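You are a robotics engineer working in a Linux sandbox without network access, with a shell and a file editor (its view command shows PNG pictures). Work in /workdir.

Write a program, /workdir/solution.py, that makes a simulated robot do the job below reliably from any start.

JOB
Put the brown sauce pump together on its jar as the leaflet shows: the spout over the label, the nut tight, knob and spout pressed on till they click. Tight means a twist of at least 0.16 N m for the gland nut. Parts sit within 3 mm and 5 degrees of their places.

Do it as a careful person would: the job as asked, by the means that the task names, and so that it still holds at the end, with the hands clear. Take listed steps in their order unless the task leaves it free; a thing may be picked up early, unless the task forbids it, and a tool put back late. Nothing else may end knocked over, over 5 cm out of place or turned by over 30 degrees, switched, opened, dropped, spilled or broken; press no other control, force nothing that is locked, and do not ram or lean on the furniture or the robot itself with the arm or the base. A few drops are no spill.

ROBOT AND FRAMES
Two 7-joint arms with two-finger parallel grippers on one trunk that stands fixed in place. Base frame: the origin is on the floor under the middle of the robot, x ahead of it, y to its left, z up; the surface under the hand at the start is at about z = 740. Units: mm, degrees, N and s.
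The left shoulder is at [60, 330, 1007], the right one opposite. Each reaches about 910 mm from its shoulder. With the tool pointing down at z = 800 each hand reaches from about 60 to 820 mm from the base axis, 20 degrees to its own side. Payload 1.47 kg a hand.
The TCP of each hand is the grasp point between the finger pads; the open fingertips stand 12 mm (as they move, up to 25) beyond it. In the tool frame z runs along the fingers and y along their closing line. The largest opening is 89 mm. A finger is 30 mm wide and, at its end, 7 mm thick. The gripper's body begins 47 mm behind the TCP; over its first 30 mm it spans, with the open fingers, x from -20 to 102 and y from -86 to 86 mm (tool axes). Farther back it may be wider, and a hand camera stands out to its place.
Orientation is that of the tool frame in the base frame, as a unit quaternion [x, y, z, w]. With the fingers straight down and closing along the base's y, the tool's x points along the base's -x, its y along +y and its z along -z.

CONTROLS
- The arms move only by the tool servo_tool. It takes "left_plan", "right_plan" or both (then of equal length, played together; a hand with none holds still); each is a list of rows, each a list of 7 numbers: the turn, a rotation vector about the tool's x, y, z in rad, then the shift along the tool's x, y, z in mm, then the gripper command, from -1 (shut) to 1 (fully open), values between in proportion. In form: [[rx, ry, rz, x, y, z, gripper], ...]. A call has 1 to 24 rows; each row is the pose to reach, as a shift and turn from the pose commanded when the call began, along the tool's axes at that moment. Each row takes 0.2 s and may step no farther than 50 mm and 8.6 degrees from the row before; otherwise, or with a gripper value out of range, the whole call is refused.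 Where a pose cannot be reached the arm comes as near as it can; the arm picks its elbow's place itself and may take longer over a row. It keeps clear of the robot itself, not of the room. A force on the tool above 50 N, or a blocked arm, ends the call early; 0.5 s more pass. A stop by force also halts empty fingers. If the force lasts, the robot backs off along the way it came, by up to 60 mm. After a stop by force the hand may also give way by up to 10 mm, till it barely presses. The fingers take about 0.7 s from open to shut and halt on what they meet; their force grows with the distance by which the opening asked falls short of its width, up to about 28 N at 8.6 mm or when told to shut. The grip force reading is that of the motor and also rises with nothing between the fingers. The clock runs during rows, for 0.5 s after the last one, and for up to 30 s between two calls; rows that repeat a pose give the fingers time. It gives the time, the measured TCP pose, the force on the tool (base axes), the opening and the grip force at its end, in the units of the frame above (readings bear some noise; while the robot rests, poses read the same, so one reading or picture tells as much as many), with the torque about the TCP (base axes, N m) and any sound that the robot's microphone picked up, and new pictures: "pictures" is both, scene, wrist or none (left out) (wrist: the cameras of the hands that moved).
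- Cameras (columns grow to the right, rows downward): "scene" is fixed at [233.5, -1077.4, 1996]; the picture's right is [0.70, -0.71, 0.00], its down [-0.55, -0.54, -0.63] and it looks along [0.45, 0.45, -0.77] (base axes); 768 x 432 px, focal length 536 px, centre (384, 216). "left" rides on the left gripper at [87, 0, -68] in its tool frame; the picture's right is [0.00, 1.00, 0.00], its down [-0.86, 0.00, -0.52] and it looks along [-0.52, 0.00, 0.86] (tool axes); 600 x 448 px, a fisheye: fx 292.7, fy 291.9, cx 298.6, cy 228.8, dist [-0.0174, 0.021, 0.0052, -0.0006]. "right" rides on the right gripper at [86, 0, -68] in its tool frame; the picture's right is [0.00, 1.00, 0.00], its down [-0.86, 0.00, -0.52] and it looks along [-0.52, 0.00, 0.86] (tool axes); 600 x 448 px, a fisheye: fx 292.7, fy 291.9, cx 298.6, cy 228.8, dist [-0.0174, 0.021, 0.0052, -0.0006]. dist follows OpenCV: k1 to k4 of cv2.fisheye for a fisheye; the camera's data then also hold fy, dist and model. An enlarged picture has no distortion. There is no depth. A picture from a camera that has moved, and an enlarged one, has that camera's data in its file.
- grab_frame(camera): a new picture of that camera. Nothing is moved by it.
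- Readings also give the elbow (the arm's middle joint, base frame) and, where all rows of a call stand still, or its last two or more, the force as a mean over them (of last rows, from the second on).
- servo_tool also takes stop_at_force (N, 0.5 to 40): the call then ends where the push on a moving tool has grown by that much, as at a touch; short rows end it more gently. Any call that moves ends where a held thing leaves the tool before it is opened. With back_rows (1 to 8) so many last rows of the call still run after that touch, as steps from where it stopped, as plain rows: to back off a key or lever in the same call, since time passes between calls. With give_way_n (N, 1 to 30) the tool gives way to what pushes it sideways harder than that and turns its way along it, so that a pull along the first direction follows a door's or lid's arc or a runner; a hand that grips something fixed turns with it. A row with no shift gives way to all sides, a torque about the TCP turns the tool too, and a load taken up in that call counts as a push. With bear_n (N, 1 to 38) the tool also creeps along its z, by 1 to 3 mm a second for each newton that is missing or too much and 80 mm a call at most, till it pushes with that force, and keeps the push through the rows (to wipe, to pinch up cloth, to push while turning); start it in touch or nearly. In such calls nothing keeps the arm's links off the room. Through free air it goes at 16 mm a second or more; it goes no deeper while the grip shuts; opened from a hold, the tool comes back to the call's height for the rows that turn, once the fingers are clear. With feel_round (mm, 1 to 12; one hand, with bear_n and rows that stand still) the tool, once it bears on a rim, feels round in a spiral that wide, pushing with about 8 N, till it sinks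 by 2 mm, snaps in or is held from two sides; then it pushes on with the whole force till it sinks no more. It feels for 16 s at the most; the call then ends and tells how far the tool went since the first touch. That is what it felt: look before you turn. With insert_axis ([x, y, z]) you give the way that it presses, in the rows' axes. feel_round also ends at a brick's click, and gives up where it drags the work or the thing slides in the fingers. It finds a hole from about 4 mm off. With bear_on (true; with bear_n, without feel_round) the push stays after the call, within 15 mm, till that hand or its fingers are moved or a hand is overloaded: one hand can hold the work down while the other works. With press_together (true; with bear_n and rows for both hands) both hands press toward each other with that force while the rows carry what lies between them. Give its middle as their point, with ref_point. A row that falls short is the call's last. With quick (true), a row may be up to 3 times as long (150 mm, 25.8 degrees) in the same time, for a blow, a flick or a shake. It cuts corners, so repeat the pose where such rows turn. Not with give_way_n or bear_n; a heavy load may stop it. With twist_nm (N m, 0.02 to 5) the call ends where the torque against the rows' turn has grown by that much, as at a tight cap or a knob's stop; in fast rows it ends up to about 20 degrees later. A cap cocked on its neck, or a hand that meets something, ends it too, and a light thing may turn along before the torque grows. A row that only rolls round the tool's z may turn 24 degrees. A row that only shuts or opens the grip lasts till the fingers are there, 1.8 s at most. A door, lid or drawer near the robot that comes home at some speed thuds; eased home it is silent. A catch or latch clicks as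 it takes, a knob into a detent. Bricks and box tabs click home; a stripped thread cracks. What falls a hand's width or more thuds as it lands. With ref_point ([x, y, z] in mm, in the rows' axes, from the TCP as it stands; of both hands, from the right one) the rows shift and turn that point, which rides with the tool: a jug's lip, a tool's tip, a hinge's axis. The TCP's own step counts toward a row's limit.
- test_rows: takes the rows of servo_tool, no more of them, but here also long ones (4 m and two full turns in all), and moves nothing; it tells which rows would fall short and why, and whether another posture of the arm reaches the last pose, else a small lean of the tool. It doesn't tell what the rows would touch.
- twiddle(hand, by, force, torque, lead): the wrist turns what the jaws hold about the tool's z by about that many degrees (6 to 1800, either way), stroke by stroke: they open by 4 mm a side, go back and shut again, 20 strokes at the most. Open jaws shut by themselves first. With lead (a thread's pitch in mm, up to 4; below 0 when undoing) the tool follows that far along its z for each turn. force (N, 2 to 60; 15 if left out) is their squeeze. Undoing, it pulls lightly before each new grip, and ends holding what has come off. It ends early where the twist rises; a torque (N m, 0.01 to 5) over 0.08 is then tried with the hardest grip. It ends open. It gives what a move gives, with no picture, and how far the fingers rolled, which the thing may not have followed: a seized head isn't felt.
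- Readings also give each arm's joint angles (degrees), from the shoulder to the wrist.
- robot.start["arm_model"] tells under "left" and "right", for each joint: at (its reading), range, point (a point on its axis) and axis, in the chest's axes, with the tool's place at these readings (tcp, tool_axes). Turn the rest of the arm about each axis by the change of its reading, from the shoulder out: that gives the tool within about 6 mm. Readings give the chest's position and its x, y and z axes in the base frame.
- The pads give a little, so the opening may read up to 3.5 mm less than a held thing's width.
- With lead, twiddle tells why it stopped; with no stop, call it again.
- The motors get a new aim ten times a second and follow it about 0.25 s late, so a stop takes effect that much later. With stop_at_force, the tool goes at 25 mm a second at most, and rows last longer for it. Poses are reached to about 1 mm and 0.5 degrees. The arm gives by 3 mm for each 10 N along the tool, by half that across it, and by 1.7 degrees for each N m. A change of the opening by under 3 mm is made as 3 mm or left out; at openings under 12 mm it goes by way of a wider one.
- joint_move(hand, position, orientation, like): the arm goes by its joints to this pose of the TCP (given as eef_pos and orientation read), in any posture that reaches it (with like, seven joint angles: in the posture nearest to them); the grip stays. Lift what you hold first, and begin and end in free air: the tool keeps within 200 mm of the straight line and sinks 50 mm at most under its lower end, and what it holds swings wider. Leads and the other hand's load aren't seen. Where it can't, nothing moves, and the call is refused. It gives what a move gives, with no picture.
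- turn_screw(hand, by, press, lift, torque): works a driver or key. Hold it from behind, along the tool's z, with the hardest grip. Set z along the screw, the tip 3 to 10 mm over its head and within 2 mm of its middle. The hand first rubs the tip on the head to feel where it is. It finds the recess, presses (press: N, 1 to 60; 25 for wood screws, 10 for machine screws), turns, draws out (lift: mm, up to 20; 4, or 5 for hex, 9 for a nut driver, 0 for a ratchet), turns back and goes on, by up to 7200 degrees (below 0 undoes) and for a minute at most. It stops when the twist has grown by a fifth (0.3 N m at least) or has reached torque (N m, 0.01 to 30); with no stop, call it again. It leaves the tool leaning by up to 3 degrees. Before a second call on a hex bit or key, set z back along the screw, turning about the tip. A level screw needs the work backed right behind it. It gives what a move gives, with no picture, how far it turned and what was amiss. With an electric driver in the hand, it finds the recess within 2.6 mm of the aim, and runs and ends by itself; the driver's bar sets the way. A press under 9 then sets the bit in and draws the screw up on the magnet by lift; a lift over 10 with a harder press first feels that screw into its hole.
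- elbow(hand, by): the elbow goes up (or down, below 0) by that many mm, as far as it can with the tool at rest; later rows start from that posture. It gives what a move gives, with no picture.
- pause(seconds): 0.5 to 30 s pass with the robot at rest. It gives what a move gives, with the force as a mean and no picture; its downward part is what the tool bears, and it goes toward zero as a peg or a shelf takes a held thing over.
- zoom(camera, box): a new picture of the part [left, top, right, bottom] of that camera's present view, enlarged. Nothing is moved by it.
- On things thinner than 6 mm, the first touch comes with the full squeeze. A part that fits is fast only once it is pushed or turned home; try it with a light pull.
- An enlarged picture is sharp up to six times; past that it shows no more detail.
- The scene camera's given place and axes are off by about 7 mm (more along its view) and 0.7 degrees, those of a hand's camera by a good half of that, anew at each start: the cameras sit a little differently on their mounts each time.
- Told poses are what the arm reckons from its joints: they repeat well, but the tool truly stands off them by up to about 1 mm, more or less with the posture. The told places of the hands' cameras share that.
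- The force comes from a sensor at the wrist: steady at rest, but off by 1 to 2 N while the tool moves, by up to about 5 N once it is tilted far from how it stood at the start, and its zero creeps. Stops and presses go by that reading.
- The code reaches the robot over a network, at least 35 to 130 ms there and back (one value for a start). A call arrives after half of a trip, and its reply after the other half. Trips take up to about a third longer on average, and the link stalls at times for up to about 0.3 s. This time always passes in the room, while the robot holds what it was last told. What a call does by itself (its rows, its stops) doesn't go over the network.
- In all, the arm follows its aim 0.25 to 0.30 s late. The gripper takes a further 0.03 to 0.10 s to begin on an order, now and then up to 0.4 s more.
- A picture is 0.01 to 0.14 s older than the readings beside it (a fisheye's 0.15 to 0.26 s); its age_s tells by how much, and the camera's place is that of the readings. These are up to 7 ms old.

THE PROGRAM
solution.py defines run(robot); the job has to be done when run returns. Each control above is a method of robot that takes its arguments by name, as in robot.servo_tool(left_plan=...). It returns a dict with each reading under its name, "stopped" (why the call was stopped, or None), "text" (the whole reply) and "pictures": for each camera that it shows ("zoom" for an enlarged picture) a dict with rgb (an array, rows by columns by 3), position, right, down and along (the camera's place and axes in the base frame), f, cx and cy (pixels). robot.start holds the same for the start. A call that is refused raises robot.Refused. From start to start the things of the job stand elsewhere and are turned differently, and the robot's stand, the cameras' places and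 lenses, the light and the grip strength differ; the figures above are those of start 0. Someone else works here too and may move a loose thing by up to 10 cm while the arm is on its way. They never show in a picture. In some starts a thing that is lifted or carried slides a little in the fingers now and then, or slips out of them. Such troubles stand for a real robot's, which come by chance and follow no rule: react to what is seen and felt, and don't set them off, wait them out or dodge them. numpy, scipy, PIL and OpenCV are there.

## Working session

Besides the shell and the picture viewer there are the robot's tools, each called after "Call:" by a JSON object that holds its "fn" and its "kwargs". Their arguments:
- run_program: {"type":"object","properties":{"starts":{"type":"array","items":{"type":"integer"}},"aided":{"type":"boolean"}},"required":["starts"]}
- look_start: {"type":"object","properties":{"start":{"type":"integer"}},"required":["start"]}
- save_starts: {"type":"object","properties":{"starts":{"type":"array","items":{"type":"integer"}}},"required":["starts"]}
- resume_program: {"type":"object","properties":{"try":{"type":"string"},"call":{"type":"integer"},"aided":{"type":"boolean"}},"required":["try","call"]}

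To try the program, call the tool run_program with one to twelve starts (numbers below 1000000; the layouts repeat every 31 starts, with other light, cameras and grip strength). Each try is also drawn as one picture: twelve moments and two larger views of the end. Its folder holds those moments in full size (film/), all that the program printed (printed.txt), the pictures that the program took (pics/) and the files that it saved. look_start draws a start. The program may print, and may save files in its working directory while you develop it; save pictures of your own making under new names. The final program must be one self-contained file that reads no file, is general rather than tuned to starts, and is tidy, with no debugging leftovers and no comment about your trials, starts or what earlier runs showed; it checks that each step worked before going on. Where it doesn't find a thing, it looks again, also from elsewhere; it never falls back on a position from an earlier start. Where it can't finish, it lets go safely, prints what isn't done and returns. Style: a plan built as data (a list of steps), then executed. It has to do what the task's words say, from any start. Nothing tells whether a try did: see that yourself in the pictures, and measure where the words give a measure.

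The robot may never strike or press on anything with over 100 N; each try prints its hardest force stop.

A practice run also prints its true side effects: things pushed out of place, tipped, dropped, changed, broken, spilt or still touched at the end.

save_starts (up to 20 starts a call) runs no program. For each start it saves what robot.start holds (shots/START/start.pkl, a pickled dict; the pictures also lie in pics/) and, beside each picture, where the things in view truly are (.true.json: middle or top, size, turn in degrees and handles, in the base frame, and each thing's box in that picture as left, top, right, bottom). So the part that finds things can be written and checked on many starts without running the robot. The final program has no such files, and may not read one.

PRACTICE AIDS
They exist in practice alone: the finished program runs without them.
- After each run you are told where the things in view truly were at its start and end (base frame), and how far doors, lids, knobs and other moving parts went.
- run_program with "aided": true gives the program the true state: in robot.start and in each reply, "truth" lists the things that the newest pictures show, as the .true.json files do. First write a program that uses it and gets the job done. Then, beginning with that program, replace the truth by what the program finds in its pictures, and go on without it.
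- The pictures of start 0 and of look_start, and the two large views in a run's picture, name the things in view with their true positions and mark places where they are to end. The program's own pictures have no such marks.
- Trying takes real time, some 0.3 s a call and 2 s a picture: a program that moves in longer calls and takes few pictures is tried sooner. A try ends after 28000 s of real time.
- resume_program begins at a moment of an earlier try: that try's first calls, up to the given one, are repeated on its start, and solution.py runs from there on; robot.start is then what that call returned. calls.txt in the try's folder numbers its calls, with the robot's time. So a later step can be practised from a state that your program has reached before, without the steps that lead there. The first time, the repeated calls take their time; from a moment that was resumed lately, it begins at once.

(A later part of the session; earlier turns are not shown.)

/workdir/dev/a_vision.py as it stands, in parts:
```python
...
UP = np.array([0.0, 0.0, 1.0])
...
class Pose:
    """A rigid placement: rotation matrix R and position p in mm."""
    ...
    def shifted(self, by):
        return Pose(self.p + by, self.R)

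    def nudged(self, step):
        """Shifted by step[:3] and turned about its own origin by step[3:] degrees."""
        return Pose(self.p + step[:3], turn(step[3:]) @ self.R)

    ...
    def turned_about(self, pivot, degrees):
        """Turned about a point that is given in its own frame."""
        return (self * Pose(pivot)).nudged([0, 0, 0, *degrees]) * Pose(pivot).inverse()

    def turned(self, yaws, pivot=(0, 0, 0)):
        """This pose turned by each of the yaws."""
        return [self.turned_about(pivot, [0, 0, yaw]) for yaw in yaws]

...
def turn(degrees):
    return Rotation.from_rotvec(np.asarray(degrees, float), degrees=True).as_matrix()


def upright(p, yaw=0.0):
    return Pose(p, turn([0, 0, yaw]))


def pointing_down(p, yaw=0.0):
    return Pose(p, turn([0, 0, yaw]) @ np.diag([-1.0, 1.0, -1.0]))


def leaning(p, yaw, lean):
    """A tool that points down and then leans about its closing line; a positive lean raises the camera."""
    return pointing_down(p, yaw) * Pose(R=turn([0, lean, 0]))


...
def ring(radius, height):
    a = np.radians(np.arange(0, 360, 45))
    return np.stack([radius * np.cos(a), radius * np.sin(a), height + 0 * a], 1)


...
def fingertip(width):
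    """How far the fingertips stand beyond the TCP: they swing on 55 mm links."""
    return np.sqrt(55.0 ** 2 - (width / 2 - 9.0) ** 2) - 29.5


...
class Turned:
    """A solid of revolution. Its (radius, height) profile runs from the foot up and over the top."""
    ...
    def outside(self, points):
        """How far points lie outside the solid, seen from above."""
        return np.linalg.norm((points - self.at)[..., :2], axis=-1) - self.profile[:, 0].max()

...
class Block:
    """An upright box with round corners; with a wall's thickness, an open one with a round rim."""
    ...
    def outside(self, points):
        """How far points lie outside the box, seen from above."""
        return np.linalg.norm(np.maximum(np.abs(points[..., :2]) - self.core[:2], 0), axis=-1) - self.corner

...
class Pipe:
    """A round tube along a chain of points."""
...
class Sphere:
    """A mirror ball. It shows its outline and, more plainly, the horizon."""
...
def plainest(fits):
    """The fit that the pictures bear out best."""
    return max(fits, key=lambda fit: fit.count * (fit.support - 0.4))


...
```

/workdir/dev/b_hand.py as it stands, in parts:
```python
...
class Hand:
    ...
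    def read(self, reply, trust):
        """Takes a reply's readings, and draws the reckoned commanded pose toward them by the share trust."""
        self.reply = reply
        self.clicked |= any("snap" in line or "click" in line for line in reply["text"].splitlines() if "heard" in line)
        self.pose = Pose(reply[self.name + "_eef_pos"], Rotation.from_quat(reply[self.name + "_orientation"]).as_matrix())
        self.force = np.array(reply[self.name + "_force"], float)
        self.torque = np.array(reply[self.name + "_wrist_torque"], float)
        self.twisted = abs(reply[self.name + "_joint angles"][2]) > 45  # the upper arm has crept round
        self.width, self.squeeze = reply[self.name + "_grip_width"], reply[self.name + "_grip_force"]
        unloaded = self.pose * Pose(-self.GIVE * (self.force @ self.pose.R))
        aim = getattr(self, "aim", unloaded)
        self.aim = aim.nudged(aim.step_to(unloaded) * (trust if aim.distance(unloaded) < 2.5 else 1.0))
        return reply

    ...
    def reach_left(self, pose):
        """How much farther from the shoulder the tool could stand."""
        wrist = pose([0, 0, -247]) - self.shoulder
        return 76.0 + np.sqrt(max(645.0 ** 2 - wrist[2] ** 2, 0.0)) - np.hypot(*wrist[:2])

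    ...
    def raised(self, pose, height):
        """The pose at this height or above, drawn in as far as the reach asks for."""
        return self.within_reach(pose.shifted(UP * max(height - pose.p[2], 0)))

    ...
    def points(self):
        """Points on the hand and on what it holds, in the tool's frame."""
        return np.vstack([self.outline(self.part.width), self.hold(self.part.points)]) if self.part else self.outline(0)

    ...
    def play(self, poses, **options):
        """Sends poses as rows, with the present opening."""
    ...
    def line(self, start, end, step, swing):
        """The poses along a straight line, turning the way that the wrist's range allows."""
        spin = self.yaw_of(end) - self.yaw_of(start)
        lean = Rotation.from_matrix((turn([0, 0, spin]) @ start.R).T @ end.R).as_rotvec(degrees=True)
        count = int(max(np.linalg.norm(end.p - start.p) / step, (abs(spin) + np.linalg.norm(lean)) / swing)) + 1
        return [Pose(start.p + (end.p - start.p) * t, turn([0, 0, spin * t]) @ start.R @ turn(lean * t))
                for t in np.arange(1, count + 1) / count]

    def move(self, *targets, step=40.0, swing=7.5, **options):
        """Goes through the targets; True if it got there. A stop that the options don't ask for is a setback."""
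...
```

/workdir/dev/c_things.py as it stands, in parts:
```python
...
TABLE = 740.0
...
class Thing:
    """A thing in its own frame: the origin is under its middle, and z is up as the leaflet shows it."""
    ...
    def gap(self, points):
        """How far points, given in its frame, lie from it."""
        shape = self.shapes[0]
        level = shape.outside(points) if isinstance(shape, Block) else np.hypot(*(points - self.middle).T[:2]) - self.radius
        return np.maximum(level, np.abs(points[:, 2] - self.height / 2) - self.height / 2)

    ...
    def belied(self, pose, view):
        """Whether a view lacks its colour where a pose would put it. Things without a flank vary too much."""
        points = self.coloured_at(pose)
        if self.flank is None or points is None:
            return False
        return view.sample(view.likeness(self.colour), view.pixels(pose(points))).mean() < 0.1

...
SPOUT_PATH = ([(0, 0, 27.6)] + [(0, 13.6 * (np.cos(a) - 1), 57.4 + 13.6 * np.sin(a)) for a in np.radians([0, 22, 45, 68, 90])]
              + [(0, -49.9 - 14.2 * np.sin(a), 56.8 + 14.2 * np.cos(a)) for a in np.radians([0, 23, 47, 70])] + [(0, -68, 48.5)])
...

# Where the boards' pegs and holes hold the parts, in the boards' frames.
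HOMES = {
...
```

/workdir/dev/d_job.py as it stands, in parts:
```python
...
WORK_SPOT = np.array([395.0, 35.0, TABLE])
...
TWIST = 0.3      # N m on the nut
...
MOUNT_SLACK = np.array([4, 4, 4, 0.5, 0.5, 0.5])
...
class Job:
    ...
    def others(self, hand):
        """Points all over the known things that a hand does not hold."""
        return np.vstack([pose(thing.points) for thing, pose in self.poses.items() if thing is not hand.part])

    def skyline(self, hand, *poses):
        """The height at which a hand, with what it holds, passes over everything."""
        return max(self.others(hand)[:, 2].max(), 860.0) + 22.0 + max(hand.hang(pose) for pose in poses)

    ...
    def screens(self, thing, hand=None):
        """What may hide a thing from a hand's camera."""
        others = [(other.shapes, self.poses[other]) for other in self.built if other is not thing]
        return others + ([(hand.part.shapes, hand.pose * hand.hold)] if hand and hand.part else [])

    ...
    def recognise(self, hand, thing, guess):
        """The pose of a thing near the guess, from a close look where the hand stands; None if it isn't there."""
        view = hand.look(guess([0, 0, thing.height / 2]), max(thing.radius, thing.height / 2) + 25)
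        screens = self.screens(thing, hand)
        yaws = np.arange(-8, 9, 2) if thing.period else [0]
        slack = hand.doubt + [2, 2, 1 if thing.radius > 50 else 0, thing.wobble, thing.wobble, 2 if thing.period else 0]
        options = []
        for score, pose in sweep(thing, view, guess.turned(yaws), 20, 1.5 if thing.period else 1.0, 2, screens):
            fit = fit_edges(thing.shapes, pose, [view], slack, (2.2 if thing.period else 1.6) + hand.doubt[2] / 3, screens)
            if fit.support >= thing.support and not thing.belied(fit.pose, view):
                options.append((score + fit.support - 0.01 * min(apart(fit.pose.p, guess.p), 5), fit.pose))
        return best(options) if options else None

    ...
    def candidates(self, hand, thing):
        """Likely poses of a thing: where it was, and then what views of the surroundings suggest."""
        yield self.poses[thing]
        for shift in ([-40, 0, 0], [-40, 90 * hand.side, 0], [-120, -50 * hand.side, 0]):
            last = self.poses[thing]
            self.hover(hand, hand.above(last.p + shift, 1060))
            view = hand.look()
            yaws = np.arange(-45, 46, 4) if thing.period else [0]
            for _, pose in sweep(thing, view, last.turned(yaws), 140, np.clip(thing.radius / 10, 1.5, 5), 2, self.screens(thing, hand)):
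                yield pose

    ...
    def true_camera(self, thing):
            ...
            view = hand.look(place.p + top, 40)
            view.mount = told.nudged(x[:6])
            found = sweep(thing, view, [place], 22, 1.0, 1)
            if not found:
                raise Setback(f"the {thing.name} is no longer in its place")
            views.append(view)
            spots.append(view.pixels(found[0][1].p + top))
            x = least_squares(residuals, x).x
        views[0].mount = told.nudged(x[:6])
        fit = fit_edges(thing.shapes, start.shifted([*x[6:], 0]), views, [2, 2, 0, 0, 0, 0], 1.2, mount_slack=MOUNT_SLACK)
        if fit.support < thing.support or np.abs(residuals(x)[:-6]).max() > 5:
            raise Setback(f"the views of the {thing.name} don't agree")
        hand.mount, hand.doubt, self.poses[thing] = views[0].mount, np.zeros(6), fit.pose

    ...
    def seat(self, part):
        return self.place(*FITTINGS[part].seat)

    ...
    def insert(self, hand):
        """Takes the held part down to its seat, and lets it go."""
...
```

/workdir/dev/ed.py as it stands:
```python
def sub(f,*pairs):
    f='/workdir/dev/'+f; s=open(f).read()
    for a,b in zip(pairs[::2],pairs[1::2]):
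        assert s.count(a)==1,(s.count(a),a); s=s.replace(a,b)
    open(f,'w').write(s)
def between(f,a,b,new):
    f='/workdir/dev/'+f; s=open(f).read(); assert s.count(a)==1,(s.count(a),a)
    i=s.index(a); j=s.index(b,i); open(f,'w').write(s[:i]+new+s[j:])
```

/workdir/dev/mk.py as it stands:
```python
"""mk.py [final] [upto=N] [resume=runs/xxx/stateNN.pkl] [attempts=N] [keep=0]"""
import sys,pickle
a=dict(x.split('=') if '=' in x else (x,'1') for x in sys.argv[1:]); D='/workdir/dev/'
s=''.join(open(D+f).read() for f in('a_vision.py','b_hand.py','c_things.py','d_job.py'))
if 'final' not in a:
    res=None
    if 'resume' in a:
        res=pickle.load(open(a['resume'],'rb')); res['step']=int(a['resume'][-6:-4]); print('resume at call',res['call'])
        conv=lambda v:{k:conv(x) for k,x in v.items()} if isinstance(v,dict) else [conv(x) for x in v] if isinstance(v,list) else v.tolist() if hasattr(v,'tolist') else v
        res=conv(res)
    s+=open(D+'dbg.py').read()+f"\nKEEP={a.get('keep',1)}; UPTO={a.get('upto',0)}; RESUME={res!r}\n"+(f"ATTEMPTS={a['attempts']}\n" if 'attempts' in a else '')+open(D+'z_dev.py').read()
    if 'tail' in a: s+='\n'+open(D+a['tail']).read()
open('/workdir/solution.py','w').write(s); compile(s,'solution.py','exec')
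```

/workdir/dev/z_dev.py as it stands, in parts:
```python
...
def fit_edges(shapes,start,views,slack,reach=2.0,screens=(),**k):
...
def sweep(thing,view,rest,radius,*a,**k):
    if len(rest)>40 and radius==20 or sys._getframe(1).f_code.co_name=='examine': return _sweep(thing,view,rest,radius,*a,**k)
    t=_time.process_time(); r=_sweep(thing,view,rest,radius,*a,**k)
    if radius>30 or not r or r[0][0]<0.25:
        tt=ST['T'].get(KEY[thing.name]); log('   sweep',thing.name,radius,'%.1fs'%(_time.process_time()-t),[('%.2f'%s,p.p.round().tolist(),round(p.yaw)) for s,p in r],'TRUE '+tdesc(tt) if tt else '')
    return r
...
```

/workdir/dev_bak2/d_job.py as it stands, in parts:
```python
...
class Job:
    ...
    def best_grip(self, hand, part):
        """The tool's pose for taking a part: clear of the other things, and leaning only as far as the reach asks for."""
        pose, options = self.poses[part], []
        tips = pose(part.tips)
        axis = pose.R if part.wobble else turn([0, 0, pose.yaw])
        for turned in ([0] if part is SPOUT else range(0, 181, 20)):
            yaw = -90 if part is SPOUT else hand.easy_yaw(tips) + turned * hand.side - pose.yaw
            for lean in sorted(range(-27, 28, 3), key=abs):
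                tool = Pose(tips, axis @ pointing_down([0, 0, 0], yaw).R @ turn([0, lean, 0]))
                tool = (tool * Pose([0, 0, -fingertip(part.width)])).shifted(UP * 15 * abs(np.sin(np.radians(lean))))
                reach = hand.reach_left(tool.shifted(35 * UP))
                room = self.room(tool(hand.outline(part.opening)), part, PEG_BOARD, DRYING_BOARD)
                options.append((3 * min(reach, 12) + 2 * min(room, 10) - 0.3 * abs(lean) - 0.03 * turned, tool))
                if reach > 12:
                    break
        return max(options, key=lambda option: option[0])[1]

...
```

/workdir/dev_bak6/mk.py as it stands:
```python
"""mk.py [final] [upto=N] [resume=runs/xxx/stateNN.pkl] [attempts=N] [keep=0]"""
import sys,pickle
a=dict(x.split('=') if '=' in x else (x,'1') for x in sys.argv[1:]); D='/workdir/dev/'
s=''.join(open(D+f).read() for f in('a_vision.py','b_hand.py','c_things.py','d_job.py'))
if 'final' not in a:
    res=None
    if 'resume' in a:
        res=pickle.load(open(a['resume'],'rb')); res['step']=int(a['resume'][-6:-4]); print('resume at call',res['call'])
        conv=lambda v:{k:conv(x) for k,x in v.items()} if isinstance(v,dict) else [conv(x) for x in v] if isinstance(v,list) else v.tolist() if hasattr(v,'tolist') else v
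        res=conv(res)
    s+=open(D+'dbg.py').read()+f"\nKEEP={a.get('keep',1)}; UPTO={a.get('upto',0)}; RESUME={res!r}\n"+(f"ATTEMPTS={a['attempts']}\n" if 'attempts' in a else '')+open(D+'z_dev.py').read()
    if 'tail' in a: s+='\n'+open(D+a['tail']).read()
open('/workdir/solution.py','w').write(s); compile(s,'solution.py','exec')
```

```bash
cd /workdir && cat dev/e19.py; echo ------; cat dev/e32.py; echo ------; cat dev/z_dev.py; echo -----; cat dev/mkres.py; ls runs | tail -70 | tr '\n' ' '
```

```text
DROPS={}
_play=Hand.play
def play(s,poses,**o):
    if not DROPS:
        rng=np.random.default_rng(int(s.robot.start['pictures']['scene']['rgb'].sum())+SALT); DROPS['x']=0
        for t in ALL[1:11]:
            d=rng.uniform(25,430); u=rng.uniform()
            if u<SHARE.get(KEY[t.name],SHARE.get('*',0)): DROPS[t.name]=d
        log('DROPS',DROPS)
    n=s.part.name if s.part else None
    if n in DROPS and not o:
        for i,(a,b) in enumerate(zip([s.aim]+poses,poses)):
            DROPS[n]-=np.linalg.norm(a.p-b.p)
            if DROPS[n]<0:
                del DROPS[n]; k=max(0,i-10)
                if k: _play(s,poses[:k])
                steps=[s.aim.inverse()*p for p in poses[k:i+3]]; g=2*(s.part.opening)/89-1
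                rows=[[*Rotation.from_matrix(q.R).as_rotvec().tolist(),*q.p.tolist(),-1 if j+k<i else g] for j,q in enumerate(steps)]
                s.read(s.robot.servo_tool(**{s.name+'_plan':rows}),1.0); s.opening=s.part.opening; _play(s,[s.aim]); s.opening=0
                log('!! DROPPED',n,(s.pose*s.hold).p); return _play(s,[s.aim])
    return _play(s,poses,**o)
Hand.play=play
------
LATE={}
_aim=Job.take_aim
def take_aim(s,hand):
    _aim(s,hand); part=hand.part
    if not LATE:
        rng=np.random.default_rng(int(s.robot.start['pictures']['scene']['rgb'].sum())+SALT); LATE['x']=0
        for t in ALL[1:11]:
            a=rng.uniform(0,6.3); r=rng.uniform(*RAD); h=rng.uniform(*HEI)
            if rng.uniform()<SHARE.get(KEY[t.name],SHARE.get('*',0)): LATE[t.name]=np.array([r*np.cos(a),r*np.sin(a),h])
        log('LATE',LATE)
    if part.name in LATE:
        off=LATE.pop(part.name); mouth=s.place(*FITTINGS[part].gates[0])
        hand.move(s.tool_for(hand,mouth.p+off+25*UP)); hand.move(s.tool_for(hand,mouth.p+off))
        hand.open_to(part.opening); hand.rest(1); hand.play([hand.aim.shifted(UP*k) for k in (20,40)]); hand.open_to(0)
        log('!! DROPPED',part.name,off); hand.move(hand.aim)
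Job.take_aim=take_aim
spy(Job,'uncock',lambda s,r,p:'')
------


# ================= dev layer
import pickle, sys, time as _time, traceback
np.set_printoptions(suppress=True,precision=1,linewidth=200)
LOG=open('log.txt','w',buffering=1); ST=dict(n=0,t=0,T={},T0={},calls=0,step='',robot=None)
def log(*a): print(f"[{ST['t']:.0f} #{ST['calls']}]",*a,file=LOG)
KEY={'jar':'jar','lid':'lid','seal':'seal','barrel':'barrel','ball':'ball','spring':'spring','plunger':'plunger','rod guide':'guide','gland nut':'nut','knob':'knob','spout':'spout','peg board':'peg','drying board':'drying'}
def key(n): w=n.split(); return w[-2] if w[-1]=='board' else w[-1]
def tdesc(t): return f"{t['centre'][:2]} z{t['foot_top_z']} yaw {t['yaw']} tilt {t['tilt']}"
class Spy:
    def __init__(s,r): s.r=r; s.start=r.start; s.Refused=r.Refused; s.take(r.start)
    def take(s,rep):
        ST['t']=rep.get('time',ST['t'])
        if 'truth' in rep: ST['T']={key(t['name']):t for t in rep['truth']}
    def __getattr__(s,name):
        def f(**k):
            rep=getattr(s.r,name)(**k); ST['calls']+=1; s.take(rep)
            ex=[l[:200] for l in rep['text'].split('\n') if l.strip() and not l.startswith(('left_','right_','time','chest','picture','stopped in row','stops so far')) and 'joints allow' not in l and name not in('zoom','grab_frame','pause')]
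            opts={a:b for a,b in k.items() if 'plan' not in a and a not in('camera','box','seconds','like','orientation')}
            h='left' if 'left_plan' in k or k.get('hand')=='left' else 'right'
            if ex or (rep.get('stopped') and 'stop_at_force' not in opts) or (opts and 'stop_at_force' not in opts): log('     .',name,opts,'p',rep[h+'_eef_pos'],'F',rep[h+'_force'],'Tz',rep[h+'_wrist_torque'][2],'w',rep[h+'_grip_width'],'|',(rep.get('stopped') or '')[:110],ex)
            elif rep.get('stopped'): log('     . touch',rep[h+'_eef_pos'],'F',rep[h+'_force'],'' if 'as much as was asked' in rep['stopped'] else rep['stopped'])
            return rep
        return f
ALL=[JAR,LID,SEAL,BARREL,BALL,SPRING,PLUNGER,GUIDE,NUT,KNOB,SPOUT,PEG_BOARD,DRYING_BOARD]
_fit=fit_edges
def fit_edges(shapes,start,views,slack,reach=2.0,screens=(),**k):
    f=_fit(shapes,start,views,slack,reach,screens,**k); th=[t for t in ALL if t.shapes is shapes]; n=KEY[th[0].name] if th else '?'
    v=views[0]; held=not v.tool.p.any(); caller=sys._getframe(1).f_code.co_name
    if caller.startswith('<'): caller=sys._getframe(2).f_code.co_name
    if caller=='plainest': caller=sys._getframe(3).f_code.co_name
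    if not hasattr(v,'num'):
        ST['n']+=1; v.num=ST['n']; v.best=-1
        if KEEP: pickle.dump(([(w.lens,vars(w.tool),vars(w.mount),w.width) for w in views],n,vars(start),[([KEY[t.name] for t in ALL if t.shapes is sh][0],vars(p)) for sh,p in screens],ST['T']),open(f'v{v.num:03d}_{n}_{caller}.pkl','wb'))
    if f.support<=v.best and caller in('see_held','see_built','plainest'): return f
    if f.support>v.best:
        v.best=f.support; cv2.imwrite(f'v{v.num:03d}_{n}_{caller}.jpg',overlay(v,[(shapes,f.pose)],600,screens)[:,:,::-1])
    d=f.pose.p-start.p; rv=Rotation.from_matrix(f.pose.R@start.R.T).as_rotvec(degrees=True); t=ST['T'].get(n)
    log(f'   v{v.num} {caller} {n} sup {f.support:.2f} n {f.count} p',f.pose.p,'yaw %.1f'%f.pose.yaw,'d',d,rv,'TRUE '+tdesc(t) if t else '')
    return f
_sweep=sweep
def sweep(thing,view,rest,radius,*a,**k):
    if len(rest)>40 and radius==20 or sys._getframe(1).f_code.co_name=='examine': return _sweep(thing,view,rest,radius,*a,**k)
    t=_time.process_time(); r=_sweep(thing,view,rest,radius,*a,**k)
    if radius>30 or not r or r[0][0]<0.25:
        tt=ST['T'].get(KEY[thing.name]); log('   sweep',thing.name,radius,'%.1fs'%(_time.process_time()-t),[('%.2f'%s,p.p.round().tolist(),round(p.yaw)) for s,p in r],'TRUE '+tdesc(tt) if tt else '')
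    return r
def spy(cls,name,after=None):
    f=getattr(cls,name)
    def g(s,*a,**k):
        r=f(s,*a,**k); log('  ',name,after(s,r,*a) if after else r); return r
    setattr(cls,name,g)
spy(Job,'enter',lambda s,r,h,m,d:f'probe {r} mouth {m} foot {(h.pose*h.hold).p} F {h.force}')
spy(Job,'close_on',lambda s,r,h,t,g,*a:f'{h.name} {t.name} w {h.width} yaw {h.yaw_of(g):.0f} lean {180-g.tilt:.0f} reach {h.reach_left(g):.0f} err {h.pose.p-g.p} F {h.force} J {np.round(h.reply[h.name+"_joint angles"])}')
spy(Hand,'open_to',lambda s,r,w:f'{w:.0f} -> w {s.width} sq {s.squeeze} p {s.pose.p} F {s.force}')
spy(Job,'shows_label'); spy(Job,'press_home',lambda s,r,h,*a:f'{h.clicked} F {h.force} foot {(h.pose*h.hold).p if h.part else h.pose.p}')
spy(Job,'slide_jar',lambda s,r,route,spins:f'{[p.p for p in route]} {spins}')
_lg=Job.let_go
def _let_go(s,h,*a): log('   let_go foot',(h.pose*h.hold).p,'F',h.force); return _lg(s,h,*a)
Job.let_go=_let_go
def world(robot,job):
    T={}
    for cam in ('scene',):
        robot.grab_frame(camera=cam); T.update(ST['T'])
    for n,t in T.items():
        o=ST['T0'].get(n)
        if o and (np.abs(np.array(o['centre'])-t['centre']).max()>2.5 or abs(o['tilt']-t['tilt'])>3): log('  WORLD',n,tdesc(o),'->',tdesc(t))
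        ST['T0'][n]=t
_run=run
def run(robot):
    aided='truth' in robot.start; robot=Spy(robot)
    for k,(title,action,*args) in enumerate(PLAN):
        def wrapped(job,*a,title=title,action=action):
            log('==',title)
            try: action(job,*a)
            except Setback as e: log('!! SETBACK',e); raise
            except Exception: log(traceback.format_exc()); raise
            finally:
                if aided: world(robot,job)
            if not (job.left.part or job.right.part):
                pickle.dump(dict(poses={t.name:vars(p) for t,p in job.poses.items()},built=[t.name for t in job.built],mounts=[vars(job.left.mount),vars(job.right.mount)],call=ST['calls']),open(f'state{[s[0] for s in PLAN0].index(title):02d}.pkl','wb'))
        PLAN[k]=(title,wrapped,*args)
    if RESUME:
        st=RESUME; by={t.name:t for t in ALL}; init=Job.__init__
        robot.start['pictures']={k:robot.r.grab_frame(camera=k)['pictures'][k] for k in('left','right')}
        def new(s,r):
            init(s,r); s.poses={by[n]:Pose(**p) for n,p in st['poses'].items()}; s.built=[by[n] for n in st['built']]; s.left.mount,s.right.mount=[Pose(**m) for m in st['mounts']]; s.left.doubt=s.right.doubt=np.zeros(6); s.area=Area(*(s.poses[DRYING_BOARD].p[[0,0,1]]+[-430,175,-880]))
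        Job.__init__=new; del PLAN[:st['step']+1]
    if UPTO: del PLAN[[s[0] for s in PLAN].index(PLAN0[UPTO][0])+1:]
    _run(robot)
    log('END')
PLAN0=list(PLAN)
def pd(p): return f'{p.p} tilt {p.tilt:.0f} yaw {p.yaw:.0f}'
def tr(part): t=ST['T'].get(KEY[part.name]); return f"TRUE {t['centre']} tilt {t['tilt']}" if t else 'TRUE ?'
spy(Job,'leads',lambda s,r,v,part:f'{part.name} eye {v.eye.round()} '+' '.join(f'{m:.2f}{p.round()}' for m,p in r)+tr(part))
spy(Job,'side_grip',lambda s,r,part:f'{r[0].name} yaw {r[0].yaw_of(r[1]):.0f} hold {(r[1].inverse()*s.poses[part])([0,0,part.waist])} lean {np.degrees(np.arctan2(r[1].R[2,0],-r[1].R[2,2])):.0f} -> {s.righting_lean(r[0],part,r[1],r[1].inverse()*s.poses[part]):.0f}')
_ex=Job.examine
def _examine(s,part,point,expected,**kw):
    global fit_edges
    loud=fit_edges; fits=[]
    def quiet(sh,st,views,*a,**k):
        f=_fit(sh,st,views,*a,**k)
        if len(views)==4: fits.append((f,views))
        return f
    fit_edges=quiet; t=_time.process_time()
    try: r=_ex(s,part,point,expected,**kw)
    finally: fit_edges=loud
    ST['n']+=1
    if fits:
        f,views=([x for x in fits if x[0].pose is r] or [max(fits,key=lambda x:x[0].support)])[0]
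        tile(f"v{ST['n']:03d}_{KEY[part.name]}_examine.jpg",[overlay(v,[(part.shapes,f.pose)],400) for v in(views[0],views[3])],2)
        pickle.dump(([(w.lens,vars(w.tool),vars(w.mount),w.width) for w in views],KEY[part.name],vars(Pose(point)),{t.name:vars(p) for t,p in s.poses.items()},[t.name for t in s.built],ST['T']),open(f"x{ST['n']:03d}_{KEY[part.name]}.pkl",'wb'))
    log(f"   examine v{ST['n']} {part.name} at {point.round()} ->",f"{'OK' if r else 'none'} {f.pose(part.middle)} tilt {f.pose.tilt:.0f} sup {f.support:.2f} n {f.count}" if fits else 'nothing',tr(part),'%.0fs'%(_time.process_time()-t))
    return r
Job.examine=_examine
_ld=Job.leads
def _leads(s,v,part):
    global sweep
    loud=sweep; sweep=_sweep
    try: r=_ld(s,v,part)
    finally: sweep=loud
    ST['n']+=1; im=v.rgb.copy()
    for m,p in r: cv2.circle(im,tuple(v.pixels(p).astype(int).tolist()),int(4+20*m),(255,0,255),1)
    cv2.imwrite(f"v{ST['n']:03d}_{KEY[part.name]}_leads.jpg",im[:,:,::-1]); return r
Job.leads=_leads

_br=View.brightness
def _brightness(s,p):
    r=_br(s,p); ST.setdefault('B',[]).append(int(r)); return r
View.brightness=_brightness
spy(Job,'lies_in_barrel',lambda s,r,h,part:f"{part.name} {r} {ST['B'][-4:]}")
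-----
"""mkres.py PART UPTO run:call:state ... -> dev/e19a.py (several resume points in one build)"""
import sys,pickle
conv=lambda v:{k:conv(x) for k,x in v.items()} if isinstance(v,dict) else [conv(x) for x in v] if isinstance(v,list) else v.tolist() if hasattr(v,'tolist') else v
S={}
for a in sys.argv[2:]:
    run,call,n,*at=a.split(':'); st=pickle.load(open(f'/workdir/runs/{run}/state{int(n):02d}.pkl','rb')); st['step']=int(n); st['at']=eval(at[0]) if at else None
    t=[float(l.split()[1]) for l in open(f'/workdir/runs/{run}/calls.txt') if l.split() and l.split()[0]==call][0]; S[t]=conv(st)
open('/workdir/dev/e19a.py','w').write(f'''STATES={S!r}
_run2=run
def run(robot):
    global RESUME
    RESUME=STATES[min(STATES,key=lambda t:abs(t-robot.start['time']))]
    _run2(robot)
_loc=Job.locate
def locate(s,part):
    if not ST.get('once'): ST['once']=1; s.astray[part]=np.array(RESUME['at'],float) if RESUME['at'] else s.seat(part)(part.middle)
    return _loc(s,part)
Job.locate=locate
spy(Job,'uncock',lambda s,r,p:'')
''')
042_start72 042_start73 042_start74 042_start75 042_start76 042_start77 043_start43 043_start64 043_start77 043_start78 043_start79 043_start80 043_start81 043_start93 043_start94 043_start95 043_start96 043_start97 044_start80 045_start0 046_start100 046_start101 046_start102 046_start103 046_start104 046_start105 046_start106 046_start43 046_start80 046_start96 046_start98 046_start99 047_start0 047_start1 047_start2 047_start3 047_start4 047_start5 047_start6 047_start7 048_start7 049_start1 050_start100 051_start2 052_start1 053_start7 054_start10 054_start11 054_start12 054_start2 054_start4 054_start6 054_start8 054_start9 055_start6 056_start6 057_start6 058_start100 058_start107 058_start108 058_start109 058_start110 058_start111 058_start112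 058_start124 058_start125 058_start126 058_start127 058_start128 059_start109 
```

```bash
cd /workdir && cp -r dev dev_bak7 && python3 dev/mk.py final && awk 'length>130{print FILENAME": "FNR": "length}' dev/a_vision.py dev/b_hand.py dev/c_things.py dev/d_job.py; echo; awk 'length>120' solution.py | wc -l; python3 -m pyflakes solution.py 2>&1 | head; python3 - <<'E'
import ast,re,collections
src=open('/workdir/solution.py').read(); t=ast.parse(src)
names=collections.Counter(re.findall(r'[A-Za-z_]\w*',src))
for n in ast.walk(t):
    if isinstance(n,(ast.FunctionDef,ast.ClassDef)) and names[n.name]<2: print('unused def',n.name)
    if isinstance(n,ast.Attribute) and isinstance(n.ctx,ast.Store):
        loads=[m for m in ast.walk(t) if isinstance(m,ast.Attribute) and m.attr==n.attr and isinstance(m.ctx,ast.Load)]
        if not loads: print('attr never read',n.attr,n.lineno)
    if isinstance(n,ast.FunctionDef):
        st={m.id for m in ast.walk(n) if isinstance(m,ast.Name) and isinstance(m.ctx,ast.Store)}|{a.arg for a in n.args.args}
        ld={m.id for m in ast.walk(n) if isinstance(m,ast.Name) and isinstance(m.ctx,ast.Load)}
        u=st-ld-{'_','self'}
        if u: print('unused in',n.name,u)
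for n in t.body:
    if isinstance(n,ast.Assign):
        for g in n.targets:
            if isinstance(g,ast.Name) and names[g.id]<2: print('unused const',g.id)
E
sed -n 336,350p dev/a_vision.py; cat dev/ed.py
```

```text
dev/a_vision.py: 202: 131
dev/c_things.py: 96: 131
dev/c_things.py: 101: 150
dev/c_things.py: 104: 136
dev/c_things.py: 106: 168
dev/c_things.py: 108: 151
dev/c_things.py: 110: 149
dev/c_things.py: 111: 131
dev/c_things.py: 114: 158
dev/d_job.py: 184: 136
dev/d_job.py: 210: 140
dev/d_job.py: 321: 139

41
python3.13: No module named pyflakes
unused def run
unused def __mul__
unused def __call__
unused in edges {'spacing'}
attr never read reply 487
attr never read torque 491
            finger = (y > -0.6) & (((y < 8) & (z < tip + 0.8)) | ((y < 15) & (z < tip - 7)))
            clear &= ~((t < 1) & (finger | ((y > -3) & (z < tip - 36)) | (z < -38)))
        return clear


def project(lens, points):
    """The pixels of points that are given in the camera's frame."""
    if lens.get("model") == "fisheye":
        radius = np.hypot(points[..., 0], points[..., 1]) + 1e-9
        angle = np.arctan2(radius, points[..., 2])
        scale = angle * np.polyval([*lens["dist"][::-1], 1.0], angle ** 2) / radius
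    else:
        scale = 1 / np.maximum(points[..., 2], 1e-3)
    focal = [lens["f"], lens.get("fy", lens["f"])]
    return points[..., :2] * scale[..., None] * focal + [lens["cx"] - 0.5, lens["cy"] - 0.5]
def sub(f,*pairs):
    f='/workdir/dev/'+f; s=open(f).read()
    for a,b in zip(pairs[::2],pairs[1::2]):
        assert s.count(a)==1,(s.count(a),a); s=s.replace(a,b)
    open(f,'w').write(s)
def between(f,a,b,new):
    f='/workdir/dev/'+f; s=open(f).read(); assert s.count(a)==1,(s.count(a),a)
    i=s.index(a); j=s.index(b,i); open(f,'w').write(s[:i]+new+s[j:])
```

```bash
cd /workdir && for f in a_vision b_hand c_things d_job; do awk -v f=$f 'length>120{print f":"FNR": "$0}' dev/$f.py; done; grep -n "\.reply\|\.torque" dev/z_dev.py dev/dbg.py dev/e19.py dev/e21.py dev/e32.py | cut -c1-80
```

```text
a_vision:125:         self.section = np.zeros((4 * int(self.profile[:, 1].max()) + 9, 4 * int(self.profile[:, 0].max()) + 9), np.uint8)
a_vision:202:         return (self.outside(points) < -0.4) & (points[..., 2] > self.foot - 3) & (points[..., 2] < self.top - 0.4 - 2 * self.wall)
b_hand:35:         self.pose = Pose(reply[self.name + "_eef_pos"], Rotation.from_quat(reply[self.name + "_orientation"]).as_matrix())
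b_hand:100:         """Whether a part that is held so could be fitted. Held by its side, the spout faces the right way for one arm only."""
b_hand:171:             picture = self.robot.zoom(camera=self.name, box=[u - half, v - half, u + half, v + half])["pictures"]["zoom"]
c_things:62:         level = shape.outside(points) if isinstance(shape, Block) else np.hypot(*(points - self.middle).T[:2]) - self.radius
c_things:89: SPOUT_PATH = ([(0, 0, 27.6)] + [(0, 13.6 * (np.cos(a) - 1), 57.4 + 13.6 * np.sin(a)) for a in np.radians([0, 22, 45, 68, 90])]
c_things:90:               + [(0, -49.9 - 14.2 * np.sin(a), 56.8 + 14.2 * np.cos(a)) for a in np.radians([0, 23, 47, 70])] + [(0, -68, 48.5)])
c_things:96: JAR = Thing("jar", (Block(52.5, 67.5, 8.5, 1, 95, 4.8),), 86, 95, (184, 167, 129), ring(35, 94), period=180, support=0.45, width=5)
c_things:101:              18.6, 10.5, (181, 82, 70), ring(16, 10.5), ring(16, 5), support=0.75, width=10.5, tips=(0, 0, 4), soft=True, rests=(0, 70, 180), waist=5)
c_things:102: BARREL = Thing("barrel", (Turned((4, 0), (11.2, 0), (12.7, 2), (12.7, 100.3), (18.1, 100.3), (18.1, 103.1), (12.7, 103.1),
c_things:104:                18.1, 115, (16, 15, 12), ring(4, 115), support=0.55, width=25, tips=(0, 0, 104.8), rocks=(0, 1), rests=(0, 87), waist=60)
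c_things:105: BALL = Thing("ball", (Sphere(7),), 7, 14, (110, 98, 80), ring(2.5, 13), ring(2.5, 13), support=0.65, width=14, tips=(0, 0, 3.5))
c_things:106: SPRING = Thing("spring", (Turned((7.3, 1.8), (8.8, 1.8), (8.8, 59), (7.3, 59)),), 9, 60, support=0.65, width=18, tips=(0, 0, 41), rocks=(0, 1), rests=(0, 90), waist=30)
c_things:108:                 9, 99, (238, 235, 208), flank=ring(5, 6.5), wobble=2.0, support=0.65, width=10, tips=(0, 0, 78), rocks=(0, 1), rests=(0, 93), waist=55)
c_things:110:               12.85, 15.55, (238, 235, 208), ring(9, 15.55), ring(8, 11), support=0.75, width=25.6, tips=(0, 0, 8), rests=(0, 62, 90, 180), waist=11)
c_things:111: NUT = Thing("gland nut", (Turned((20, 0), (24.8, 0), (24.8, 37), (24.2, 37), (24.2, 40), (6, 40), (6, 36), (20, 36), plain=(3,)),),
c_things:113: KNOB = Thing("knob", (Turned((5, 0), (11, 0), (11, 12), (18.95, 15), (18.95, 22.8), (17, 25.6), (10, 27.5), (0, 28), (0, 15)),),
c_things:114:              19, 28, (112, 67, 43), ring(10, 27), ring(10, 18), support=0.75, width=37.8, tips=(0, 0, 13), rocks=(3, 1.5), rests=(0, 62, 90, 180), waist=18.5)
c_things:115: SPOUT = Thing("spout", (Turned((0, 0), (5.6, 0), (5.6, 10.4), (9.5, 10.4), (9.5, 26.6), (5, 27.6), (0, 27.6), plain=(5,)),
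c_things:117:               45, 76, period=360, wobble=2.0, support=0.65, width=10, tips=(0, -3, 54), rocks=(0, 1), rests=(-96, 96), waist=46)
d_job:95:             tops = np.maximum.accumulate(np.r_[TABLE + 20, things[order, 2]])[np.searchsorted(distances[order], radii + 35)]
d_job:109:             hand.move(*(hand.raised(pose, height) for pose in [hand.aim] + hand.line(hand.aim, target, 115, 21)), target)
d_job:165:             fit = fit_edges(thing.shapes, pose, [view], slack, (2.2 if thing.period else 1.6) + hand.doubt[2] / 3, screens)
d_job:172:         height = max(guess.p[2] + thing.height + 80, 885, self.skyline(hand, pointing_down(guess.p)) if hand.part else 0)
d_job:184:             for _, pose in sweep(thing, view, last.turned(yaws), 140, np.clip(thing.radius / 10, 1.5, 5), 2, self.screens(thing, hand)):
d_job:210:             found = [result for hand in hands for result in sweep(thing, views[hand], Pose([*middle, TABLE]).turned(yaws), radius, step, 1)]
d_job:246:         fit = fit_edges(thing.shapes, start.shifted([*x[6:], 0]), views, [2, 2, 0, 0, 0, 0], 1.2, mount_slack=MOUNT_SLACK)
d_job:321:             if fit.support > needed and (seated or fit.count > 0.45 * unhidden) and not all(part.belied(fit.pose, view) for view in views):
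d_job:340:         """Where a part may have got to from a point: a place that it fits into, or whatever views of the table suggest."""
d_job:457:         return (3 * min(hand.reach_left(tool.shifted(35 * UP)), 12) + 2 * min(room, 10) + 8 * min(room - 1, 0) - 8 * sunk
d_job:476:         """The lean that stands a held part up, or else lays it from its head on its side, or else leaves it as it is."""
d_job:486:         """The hand and pose for taking a fallen part, so that leaning the hand stands it up or comes nearest to that."""
d_job:490:             tool = leaning(pose([0, 0, part.waist]), pose.heading + turned, lean) * Pose([-along, 0, 10 - fingertip(part.width)])
d_job:546:             if part.soft and 5 < pose.tilt < 140 and np.linalg.norm(self.astray[part] - self.seat(part)(part.middle)) < 14:
d_job:572:         """The tool's pose for putting the held part on the table: standing if the hold allows it, else handy to take again."""
d_job:578:             taker, spots = hand, product(range(340, 461, 30), range(130, 551, 30) if hand is self.left else range(-400, -129, 30))
d_job:633:         fit = fit_edges(part.shapes, last, [view], [1, 0.3, 0.03, *part.rocks, spin], 1.6 + part.rocks[0] / 3, pivot=pivot)
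d_job:637:             starts = [last.turned_about(pivot, [0, swing, 0]).shifted(-slide * hand.pose.R[2]) * upright([0, 0, 0], roll)
d_job:653:         return plainest(fit_edges(part.shapes, start, [view], slack, 2.5 if part is PLUNGER else 2.0, self.screens(part, hand))
d_job:771:             stroke = hand.play([hand.aim * Pose(R=turn([0, 0, 2.5 * k])) for k in range(1, 25)], bear_n=12, twist_nm=TWIST)
dev/z_dev.py:55:spy(Job,'close_on',lambda s,r,h,t,g,*a:f'{h.name} {t.name} w {h.
```

```bash
cd /workdir && cp solution.py /tmp/before.py && python3 - <<'E'
import sys; sys.path.insert(0,'/workdir/dev')
from ed import *
sub('a_vision.py',
'''        self.section = np.zeros((4 * int(self.profile[:, 1].max()) + 9, 4 * int(self.profile[:, 0].max()) + 9), np.uint8)
''','''        self.section = np.zeros(4 * self.profile.max(0)[::-1].astype(int) + 9, np.uint8)
''',
'''        return (self.outside(points) < -0.4) & (points[..., 2] > self.foot - 3) & (points[..., 2] < self.top - 0.4 - 2 * self.wall)
''','''        heights = points[..., 2]
        return (self.outside(points) < -0.4) & (heights > self.foot - 3) & (heights < self.top - 0.4 - 2 * self.wall)
''')
sub('b_hand.py',
'''        self.reply = reply
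''','',
'''        self.pose = Pose(reply[self.name + "_eef_pos"], Rotation.from_quat(reply[self.name + "_orientation"]).as_matrix())
''','''        orientation = Rotation.from_quat(reply[self.name + "_orientation"])
        self.pose = Pose(reply[self.name + "_eef_pos"], orientation.as_matrix())
''',
'''        self.torque = np.array(reply[self.name + "_wrist_torque"], float)
''','',
'''"""Whether a part that is held so could be fitted. Held by its side, the spout faces the right way for one arm only."""''',
'''"""Whether a part that is held so could be fitted. Held by its side, the spout suits one arm only."""''',
'''            picture = self.robot.zoom(camera=self.name, box=[u - half, v - half, u + half, v + half])["pictures"]["zoom"]
''','''            box = [u - half, v - half, u + half, v + half]
            picture = self.robot.zoom(camera=self.name, box=box)["pictures"]["zoom"]
''')
sub('z_dev.py',''' J {np.round(h.reply[h.name+"_joint angles"])}''','')
sub('c_things.py',
'''        shape = self.shapes[0]
        level = shape.outside(points) if isinstance(shape, Block) else np.hypot(*(points - self.middle).T[:2]) - self.radius
''','''        if isinstance(self.shapes[0], Block):
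            level = self.shapes[0].outside(points)
        else:
            level = np.hypot(*(points - self.middle).T[:2]) - self.radius
''')
between('c_things.py','SPOUT_PATH = (','# Where the boards','''SPOUT_PATH = (
    (0, 0, 27.6),
    *((0, 13.6 * (np.cos(a) - 1), 57.4 + 13.6 * np.sin(a)) for a in np.radians([0, 22, 45, 68, 90])),
    *((0, -49.9 - 14.2 * np.sin(a), 56.8 + 14.2 * np.cos(a)) for a in np.radians([0, 23, 47, 70])),
    (0, -68, 48.5))

PEG_BOARD = Thing(
    "peg board", (Block(110, 140, 9, 0, 20),),
    radius=178, height=20, colour=(87, 111, 127), patch=ring(95, 20), period=180,
    holes=((55, 0, 20), (55, 0, 35), (55, 90, 20), (-55, 101, 20)))
DRYING_BOARD = Thing(
    "drying board", (Block(110, 140, 9, 0, 20),),
    radius=178, height=20, colour=(87, 111, 127), patch=ring(95, 20), period=180,
    holes=((50, -90, 20), (-50, -100, 20)))
JAR = Thing(
    "jar", (Block(52.5, 67.5, 8.5, 1, 95, 4.8),),
    radius=86, height=95, colour=(184, 167, 129), patch=ring(35, 94), period=180, support=0.45, width=5)
LID = Thing(
    "lid", (Block(54, 69, 9, 8.4, 11.2),
            Turned((16, 11.2), (19.7, 11.2), (18.8, 28), (16, 28), at=(0, 22, 0)),
            Turned((6, 11.2), (10.3, 11.2), (10.3, 23.8), (6, 23.8), at=(0, -40, 0))),
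    radius=88, height=28, colour=(152, 144, 125), patch=ring(48, 11.2), period=360, support=0.5,
    width=40, tips=(0, 22, 14), rocks=(0, 1))
SEAL = Thing(
    "seal", (Turned((13.4, 0), (15.5, 0), (15.5, 8.4), (18.6, 8.4), (18.6, 10.5), (13.4, 10.5)),),
    radius=18.6, height=10.5, colour=(181, 82, 70), patch=ring(16, 10.5), flank=ring(16, 5), support=0.75,
    width=10.5, tips=(0, 0, 4), soft=True, rests=(0, 70, 180), waist=5)
BARREL = Thing(
    "barrel", (Turned((4, 0), (11.2, 0), (12.7, 2), (12.7, 100.3), (18.1, 100.3), (18.1, 103.1), (12.7, 103.1),
                      (12.7, 115), (9.6, 115), (9.6, 4)),),
    radius=18.1, height=115, colour=(16, 15, 12), patch=ring(4, 115), support=0.55,
    width=25, tips=(0, 0, 104.8), rocks=(0, 1), rests=(0, 87), waist=60)
BALL = Thing(
    "ball", (Sphere(7),),
    radius=7, height=14, colour=(110, 98, 80), patch=ring(2.5, 13), flank=ring(2.5, 13), support=0.65,
    width=14, tips=(0, 0, 3.5))
SPRING = Thing(
    "spring", (Turned((7.3, 1.8), (8.8, 1.8), (8.8, 59), (7.3, 59)),),
    radius=9, height=60, support=0.65,
    width=18, tips=(0, 0, 41), rocks=(0, 1), rests=(0, 90), waist=30)
PLUNGER = Thing(
    "plunger", (Turned((0, 0), (9.05, 0), (9.05, 13.2), (5, 13.2), (5, 97.4), (3.8, 99), (0, 99)),),
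    radius=9, height=99, colour=(238, 235, 208), flank=ring(5, 6.5), wobble=2.0, support=0.65,
    width=10, tips=(0, 0, 78), rocks=(0, 1), rests=(0, 93), waist=55)
GUIDE = Thing(
    "rod guide", (Turned((5.55, 0), (9.1, 0), (9.1, 7.2), (12.85, 7.2), (12.85, 15.55), (5.55, 15.55)),),
    radius=12.85, height=15.55, colour=(238, 235, 208), patch=ring(9, 15.55), flank=ring(8, 11), support=0.75,
    width=25.6, tips=(0, 0, 8), rests=(0, 62, 90, 180), waist=11)
NUT = Thing(
    "gland nut", (Turned((20, 0), (24.8, 0), (24.8, 37), (24.2, 37), (24.2, 40), (6, 40), (6, 36), (20, 36),
                         plain=(3,)),),
    radius=25, height=40, colour=(54, 52, 46), patch=ring(16, 40),
    width=49.4, tips=(0, 0, 24), rests=(0, 90, 180), waist=20)
KNOB = Thing(
    "knob", (Turned((5, 0), (11, 0), (11, 12), (18.95, 15), (18.95, 22.8), (17, 25.6), (10, 27.5), (0, 28), (0, 15)),),
    radius=19, height=28, colour=(112, 67, 43), patch=ring(10, 27), flank=ring(10, 18), support=0.75,
    width=37.8, tips=(0, 0, 13), rocks=(3, 1.5), rests=(0, 62, 90, 180), waist=18.5)
SPOUT = Thing(
    "spout", (Turned((0, 0), (5.6, 0), (5.6, 10.4), (9.5, 10.4), (9.5, 26.6), (5, 27.6), (0, 27.6), plain=(5,)),
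              Pipe(5, *SPOUT_PATH)),
    radius=45, height=76, period=360, wobble=2.0, support=0.65,
    width=10, tips=(0, -3, 54), rocks=(0, 1), rests=(-96, 96), waist=46)

''')
sub('d_job.py',
'''        return np.vstack([pose(thing.points) for thing, pose in self.poses.items() if thing is not hand.part])
''','''        known = [pose(thing.points) for thing, pose in self.poses.items() if thing is not hand.part]
        return np.vstack([WORK_SPOT, *known])
''',
'''            tops = np.maximum.accumulate(np.r_[TABLE + 20, things[order, 2]])[np.searchsorted(distances[order], radii + 35)]
''','''            highest = np.maximum.accumulate(np.r_[TABLE + 20, things[order, 2]])
            tops = highest[np.searchsorted(distances[order], radii + 35)]
''',
'''            hand.move(*(hand.raised(pose, height) for pose in [hand.aim] + hand.line(hand.aim, target, 115, 21)), target)
''','''            line = [hand.aim] + hand.line(hand.aim, target, 115, 21)
            hand.move(*(hand.raised(pose, height) for pose in line), target)
''',
'''        options = []
        for score, pose in sweep(thing, view, guess.turned(yaws), 20, 1.5 if thing.period else 1.0, 2, screens):
            fit = fit_edges(thing.shapes, pose, [view], slack, (2.2 if thing.period else 1.6) + hand.doubt[2] / 3, screens)
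''','''        step, reach = (1.5, 2.2) if thing.period else (1.0, 1.6)
        options = []
        for score, pose in sweep(thing, view, guess.turned(yaws), 20, step, 2, screens):
            fit = fit_edges(thing.shapes, pose, [view], slack, reach + hand.doubt[2] / 3, screens)
''',
'''        height = max(guess.p[2] + thing.height + 80, 885, self.skyline(hand, pointing_down(guess.p)) if hand.part else 0)
''','''        lowest = self.skyline(hand, pointing_down(guess.p)) if hand.part else 885
        height = max(guess.p[2] + thing.height + 80, lowest)
''',
'''            yaws = np.arange(-45, 46, 4) if thing.period else [0]
            for _, pose in sweep(thing, view, last.turned(yaws), 140, np.clip(thing.radius / 10, 1.5, 5), 2, self.screens(thing, hand)):
''','''            poses = last.turned(range(-45, 46, 4) if thing.period else [0])
            step = np.clip(thing.radius / 10, 1.5, 5)
            for _, pose in sweep(thing, view, poses, 140, step, 2, self.screens(thing, hand)):
''',
'''            found = [result for hand in hands for result in sweep(thing, views[hand], Pose([*middle, TABLE]).turned(yaws), radius, step, 1)]
''','''            poses = Pose([*middle, TABLE]).turned(yaws)
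            found = [result for hand in hands for result in sweep(thing, views[hand], poses, radius, step, 1)]
''',
'''        views[0].mount = told.nudged(x[:6])
        fit = fit_edges(thing.shapes, start.shifted([*x[6:], 0]), views, [2, 2, 0, 0, 0, 0], 1.2, mount_slack=MOUNT_SLACK)
''','''        views[0].mount, place = told.nudged(x[:6]), start.shifted([*x[6:], 0])
        fit = fit_edges(thing.shapes, place, views, [2, 2, 0, 0, 0, 0], 1.2, mount_slack=MOUNT_SLACK)
''',
'''            if fit.support > needed and (seated or fit.count > 0.45 * unhidden) and not all(part.belied(fit.pose, view) for view in views):
''','''            belied = all(part.belied(fit.pose, view) for view in views)
            if fit.support > needed and (seated or fit.count > 0.45 * unhidden) and not belied:
''',
'''"""Where a part may have got to from a point: a place that it fits into, or whatever views of the table suggest."""''',
'''"""Where a part may have got to from a point: a place that it fits into, or what views of the table suggest."""''',
'''        return (3 * min(hand.reach_left(tool.shifted(35 * UP)), 12) + 2 * min(room, 10) + 8 * min(room - 1, 0) - 8 * sunk
''','''        reach = hand.reach_left(tool.shifted(35 * UP))
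        return (3 * min(reach, 12) + 2 * min(room, 10) + 8 * min(room - 1, 0) - 8 * sunk
''',
'''"""The lean that stands a held part up, or else lays it from its head on its side, or else leaves it as it is."""''',
'''"""The lean that stands a held part up, or else lays it from its head on its side, or else leaves it be."""''',
'''"""The hand and pose for taking a fallen part, so that leaning the hand stands it up or comes nearest to that."""''',
'''"""The hand and pose for taking a fallen part, so that leaning the hand comes nearest to standing it up."""''',
'''            tool = leaning(pose([0, 0, part.waist]), pose.heading + turned, lean) * Pose([-along, 0, 10 - fingertip(part.width)])
''','''            tool = leaning(pose([0, 0, part.waist]), pose.heading + turned, lean)
            tool = tool * Pose([-along, 0, 10 - fingertip(part.width)])
''',
'''            if part.soft and 5 < pose.tilt < 140 and np.linalg.norm(self.astray[part] - self.seat(part)(part.middle)) < 14:
''','''            on_rim = np.linalg.norm(pose(part.middle) - self.seat(part)(part.middle)) < 14
            if part.soft and on_rim and 5 < pose.tilt < 140:
''',
'''"""The tool's pose for putting the held part on the table: standing if the hold allows it, else handy to take again."""''',
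'''"""The tool's pose for putting the held part on the table: standing if it can, else handy to take again."""''',
'''            taker, spots = hand, product(range(340, 461, 30), range(130, 551, 30) if hand is self.left else range(-400, -129, 30))
''','''            own_side = range(130, 551, 30) if hand is self.left else range(-400, -129, 30)
            taker, spots = hand, product(range(340, 461, 30), own_side)
''',
'''        fit = fit_edges(part.shapes, last, [view], [1, 0.3, 0.03, *part.rocks, spin], 1.6 + part.rocks[0] / 3, pivot=pivot)
''','''        slack = [1, 0.3, 0.03, *part.rocks, spin]
        fit = fit_edges(part.shapes, last, [view], slack, 1.6 + part.rocks[0] / 3, pivot=pivot)
''',
'''            starts = [last.turned_about(pivot, [0, swing, 0]).shifted(-slide * hand.pose.R[2]) * upright([0, 0, 0], roll)
''','''            starts = [last.turned_about(pivot, [0, swing, 0]).shifted(-slide * hand.pose.R[2]) * Pose(R=turn(roll * UP))
''',
'''        return plainest(fit_edges(part.shapes, start, [view], slack, 2.5 if part is PLUNGER else 2.0, self.screens(part, hand))
                        for start in starts)
''','''        reach, screens = 2.5 if part is PLUNGER else 2.0, self.screens(part, hand)
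        return plainest(fit_edges(part.shapes, start, [view], slack, reach, screens) for start in starts)
''',
'''            stroke = hand.play([hand.aim * Pose(R=turn([0, 0, 2.5 * k])) for k in range(1, 25)], bear_n=12, twist_nm=TWIST)
            tight = "torque" in (stroke["stopped"] or "") and hand.width > NUT.width - 4
''','''            stroke = [hand.aim * Pose(R=turn([0, 0, 2.5 * k])) for k in range(1, 25)]
            stopped = hand.play(stroke, bear_n=12, twist_nm=TWIST)["stopped"]
            tight = "torque" in (stopped or "") and hand.width > NUT.width - 4
''')
E
python3 dev/mk.py final && awk 'length>120{print FNR": "$0}' solution.py; python3 - <<'E'
import importlib.util,dataclasses,numpy as np
def load(p,n):
    import sys
    s=importlib.util.spec_from_file_location(n,p); m=importlib.util.module_from_spec(s); sys.modules[n]=m; s.loader.exec_module(m); return m
a=load('/tmp/before.py','a'); b=load('/workdir/solution.py','b')
for n in 'JAR LID SEAL BARREL BALL SPRING PLUNGER GUIDE NUT KNOB SPOUT PEG_BOARD DRYING_BOARD'.split():
    x,y=getattr(a,n),getattr(b,n)
    for f in dataclasses.fields(x):
        u,v=getattr(x,f.name),getattr(y,f.name)
        if f.name=='shapes':
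            for p,q in zip(u,v):
                for k in vars(p): assert np.array_equal(vars(p)[k],vars(q)[k]),(n,k)
        else: assert np.array_equal(u,v),(n,f.name)
print('same')
E
```

```text
same
```

```bash
cd /workdir && python3 dev/mk.py keep=0 tail=e19.py && printf "\nSALT=5; SHARE={'spout':1}\n" >> solution.py
```

```text
(no output)
```

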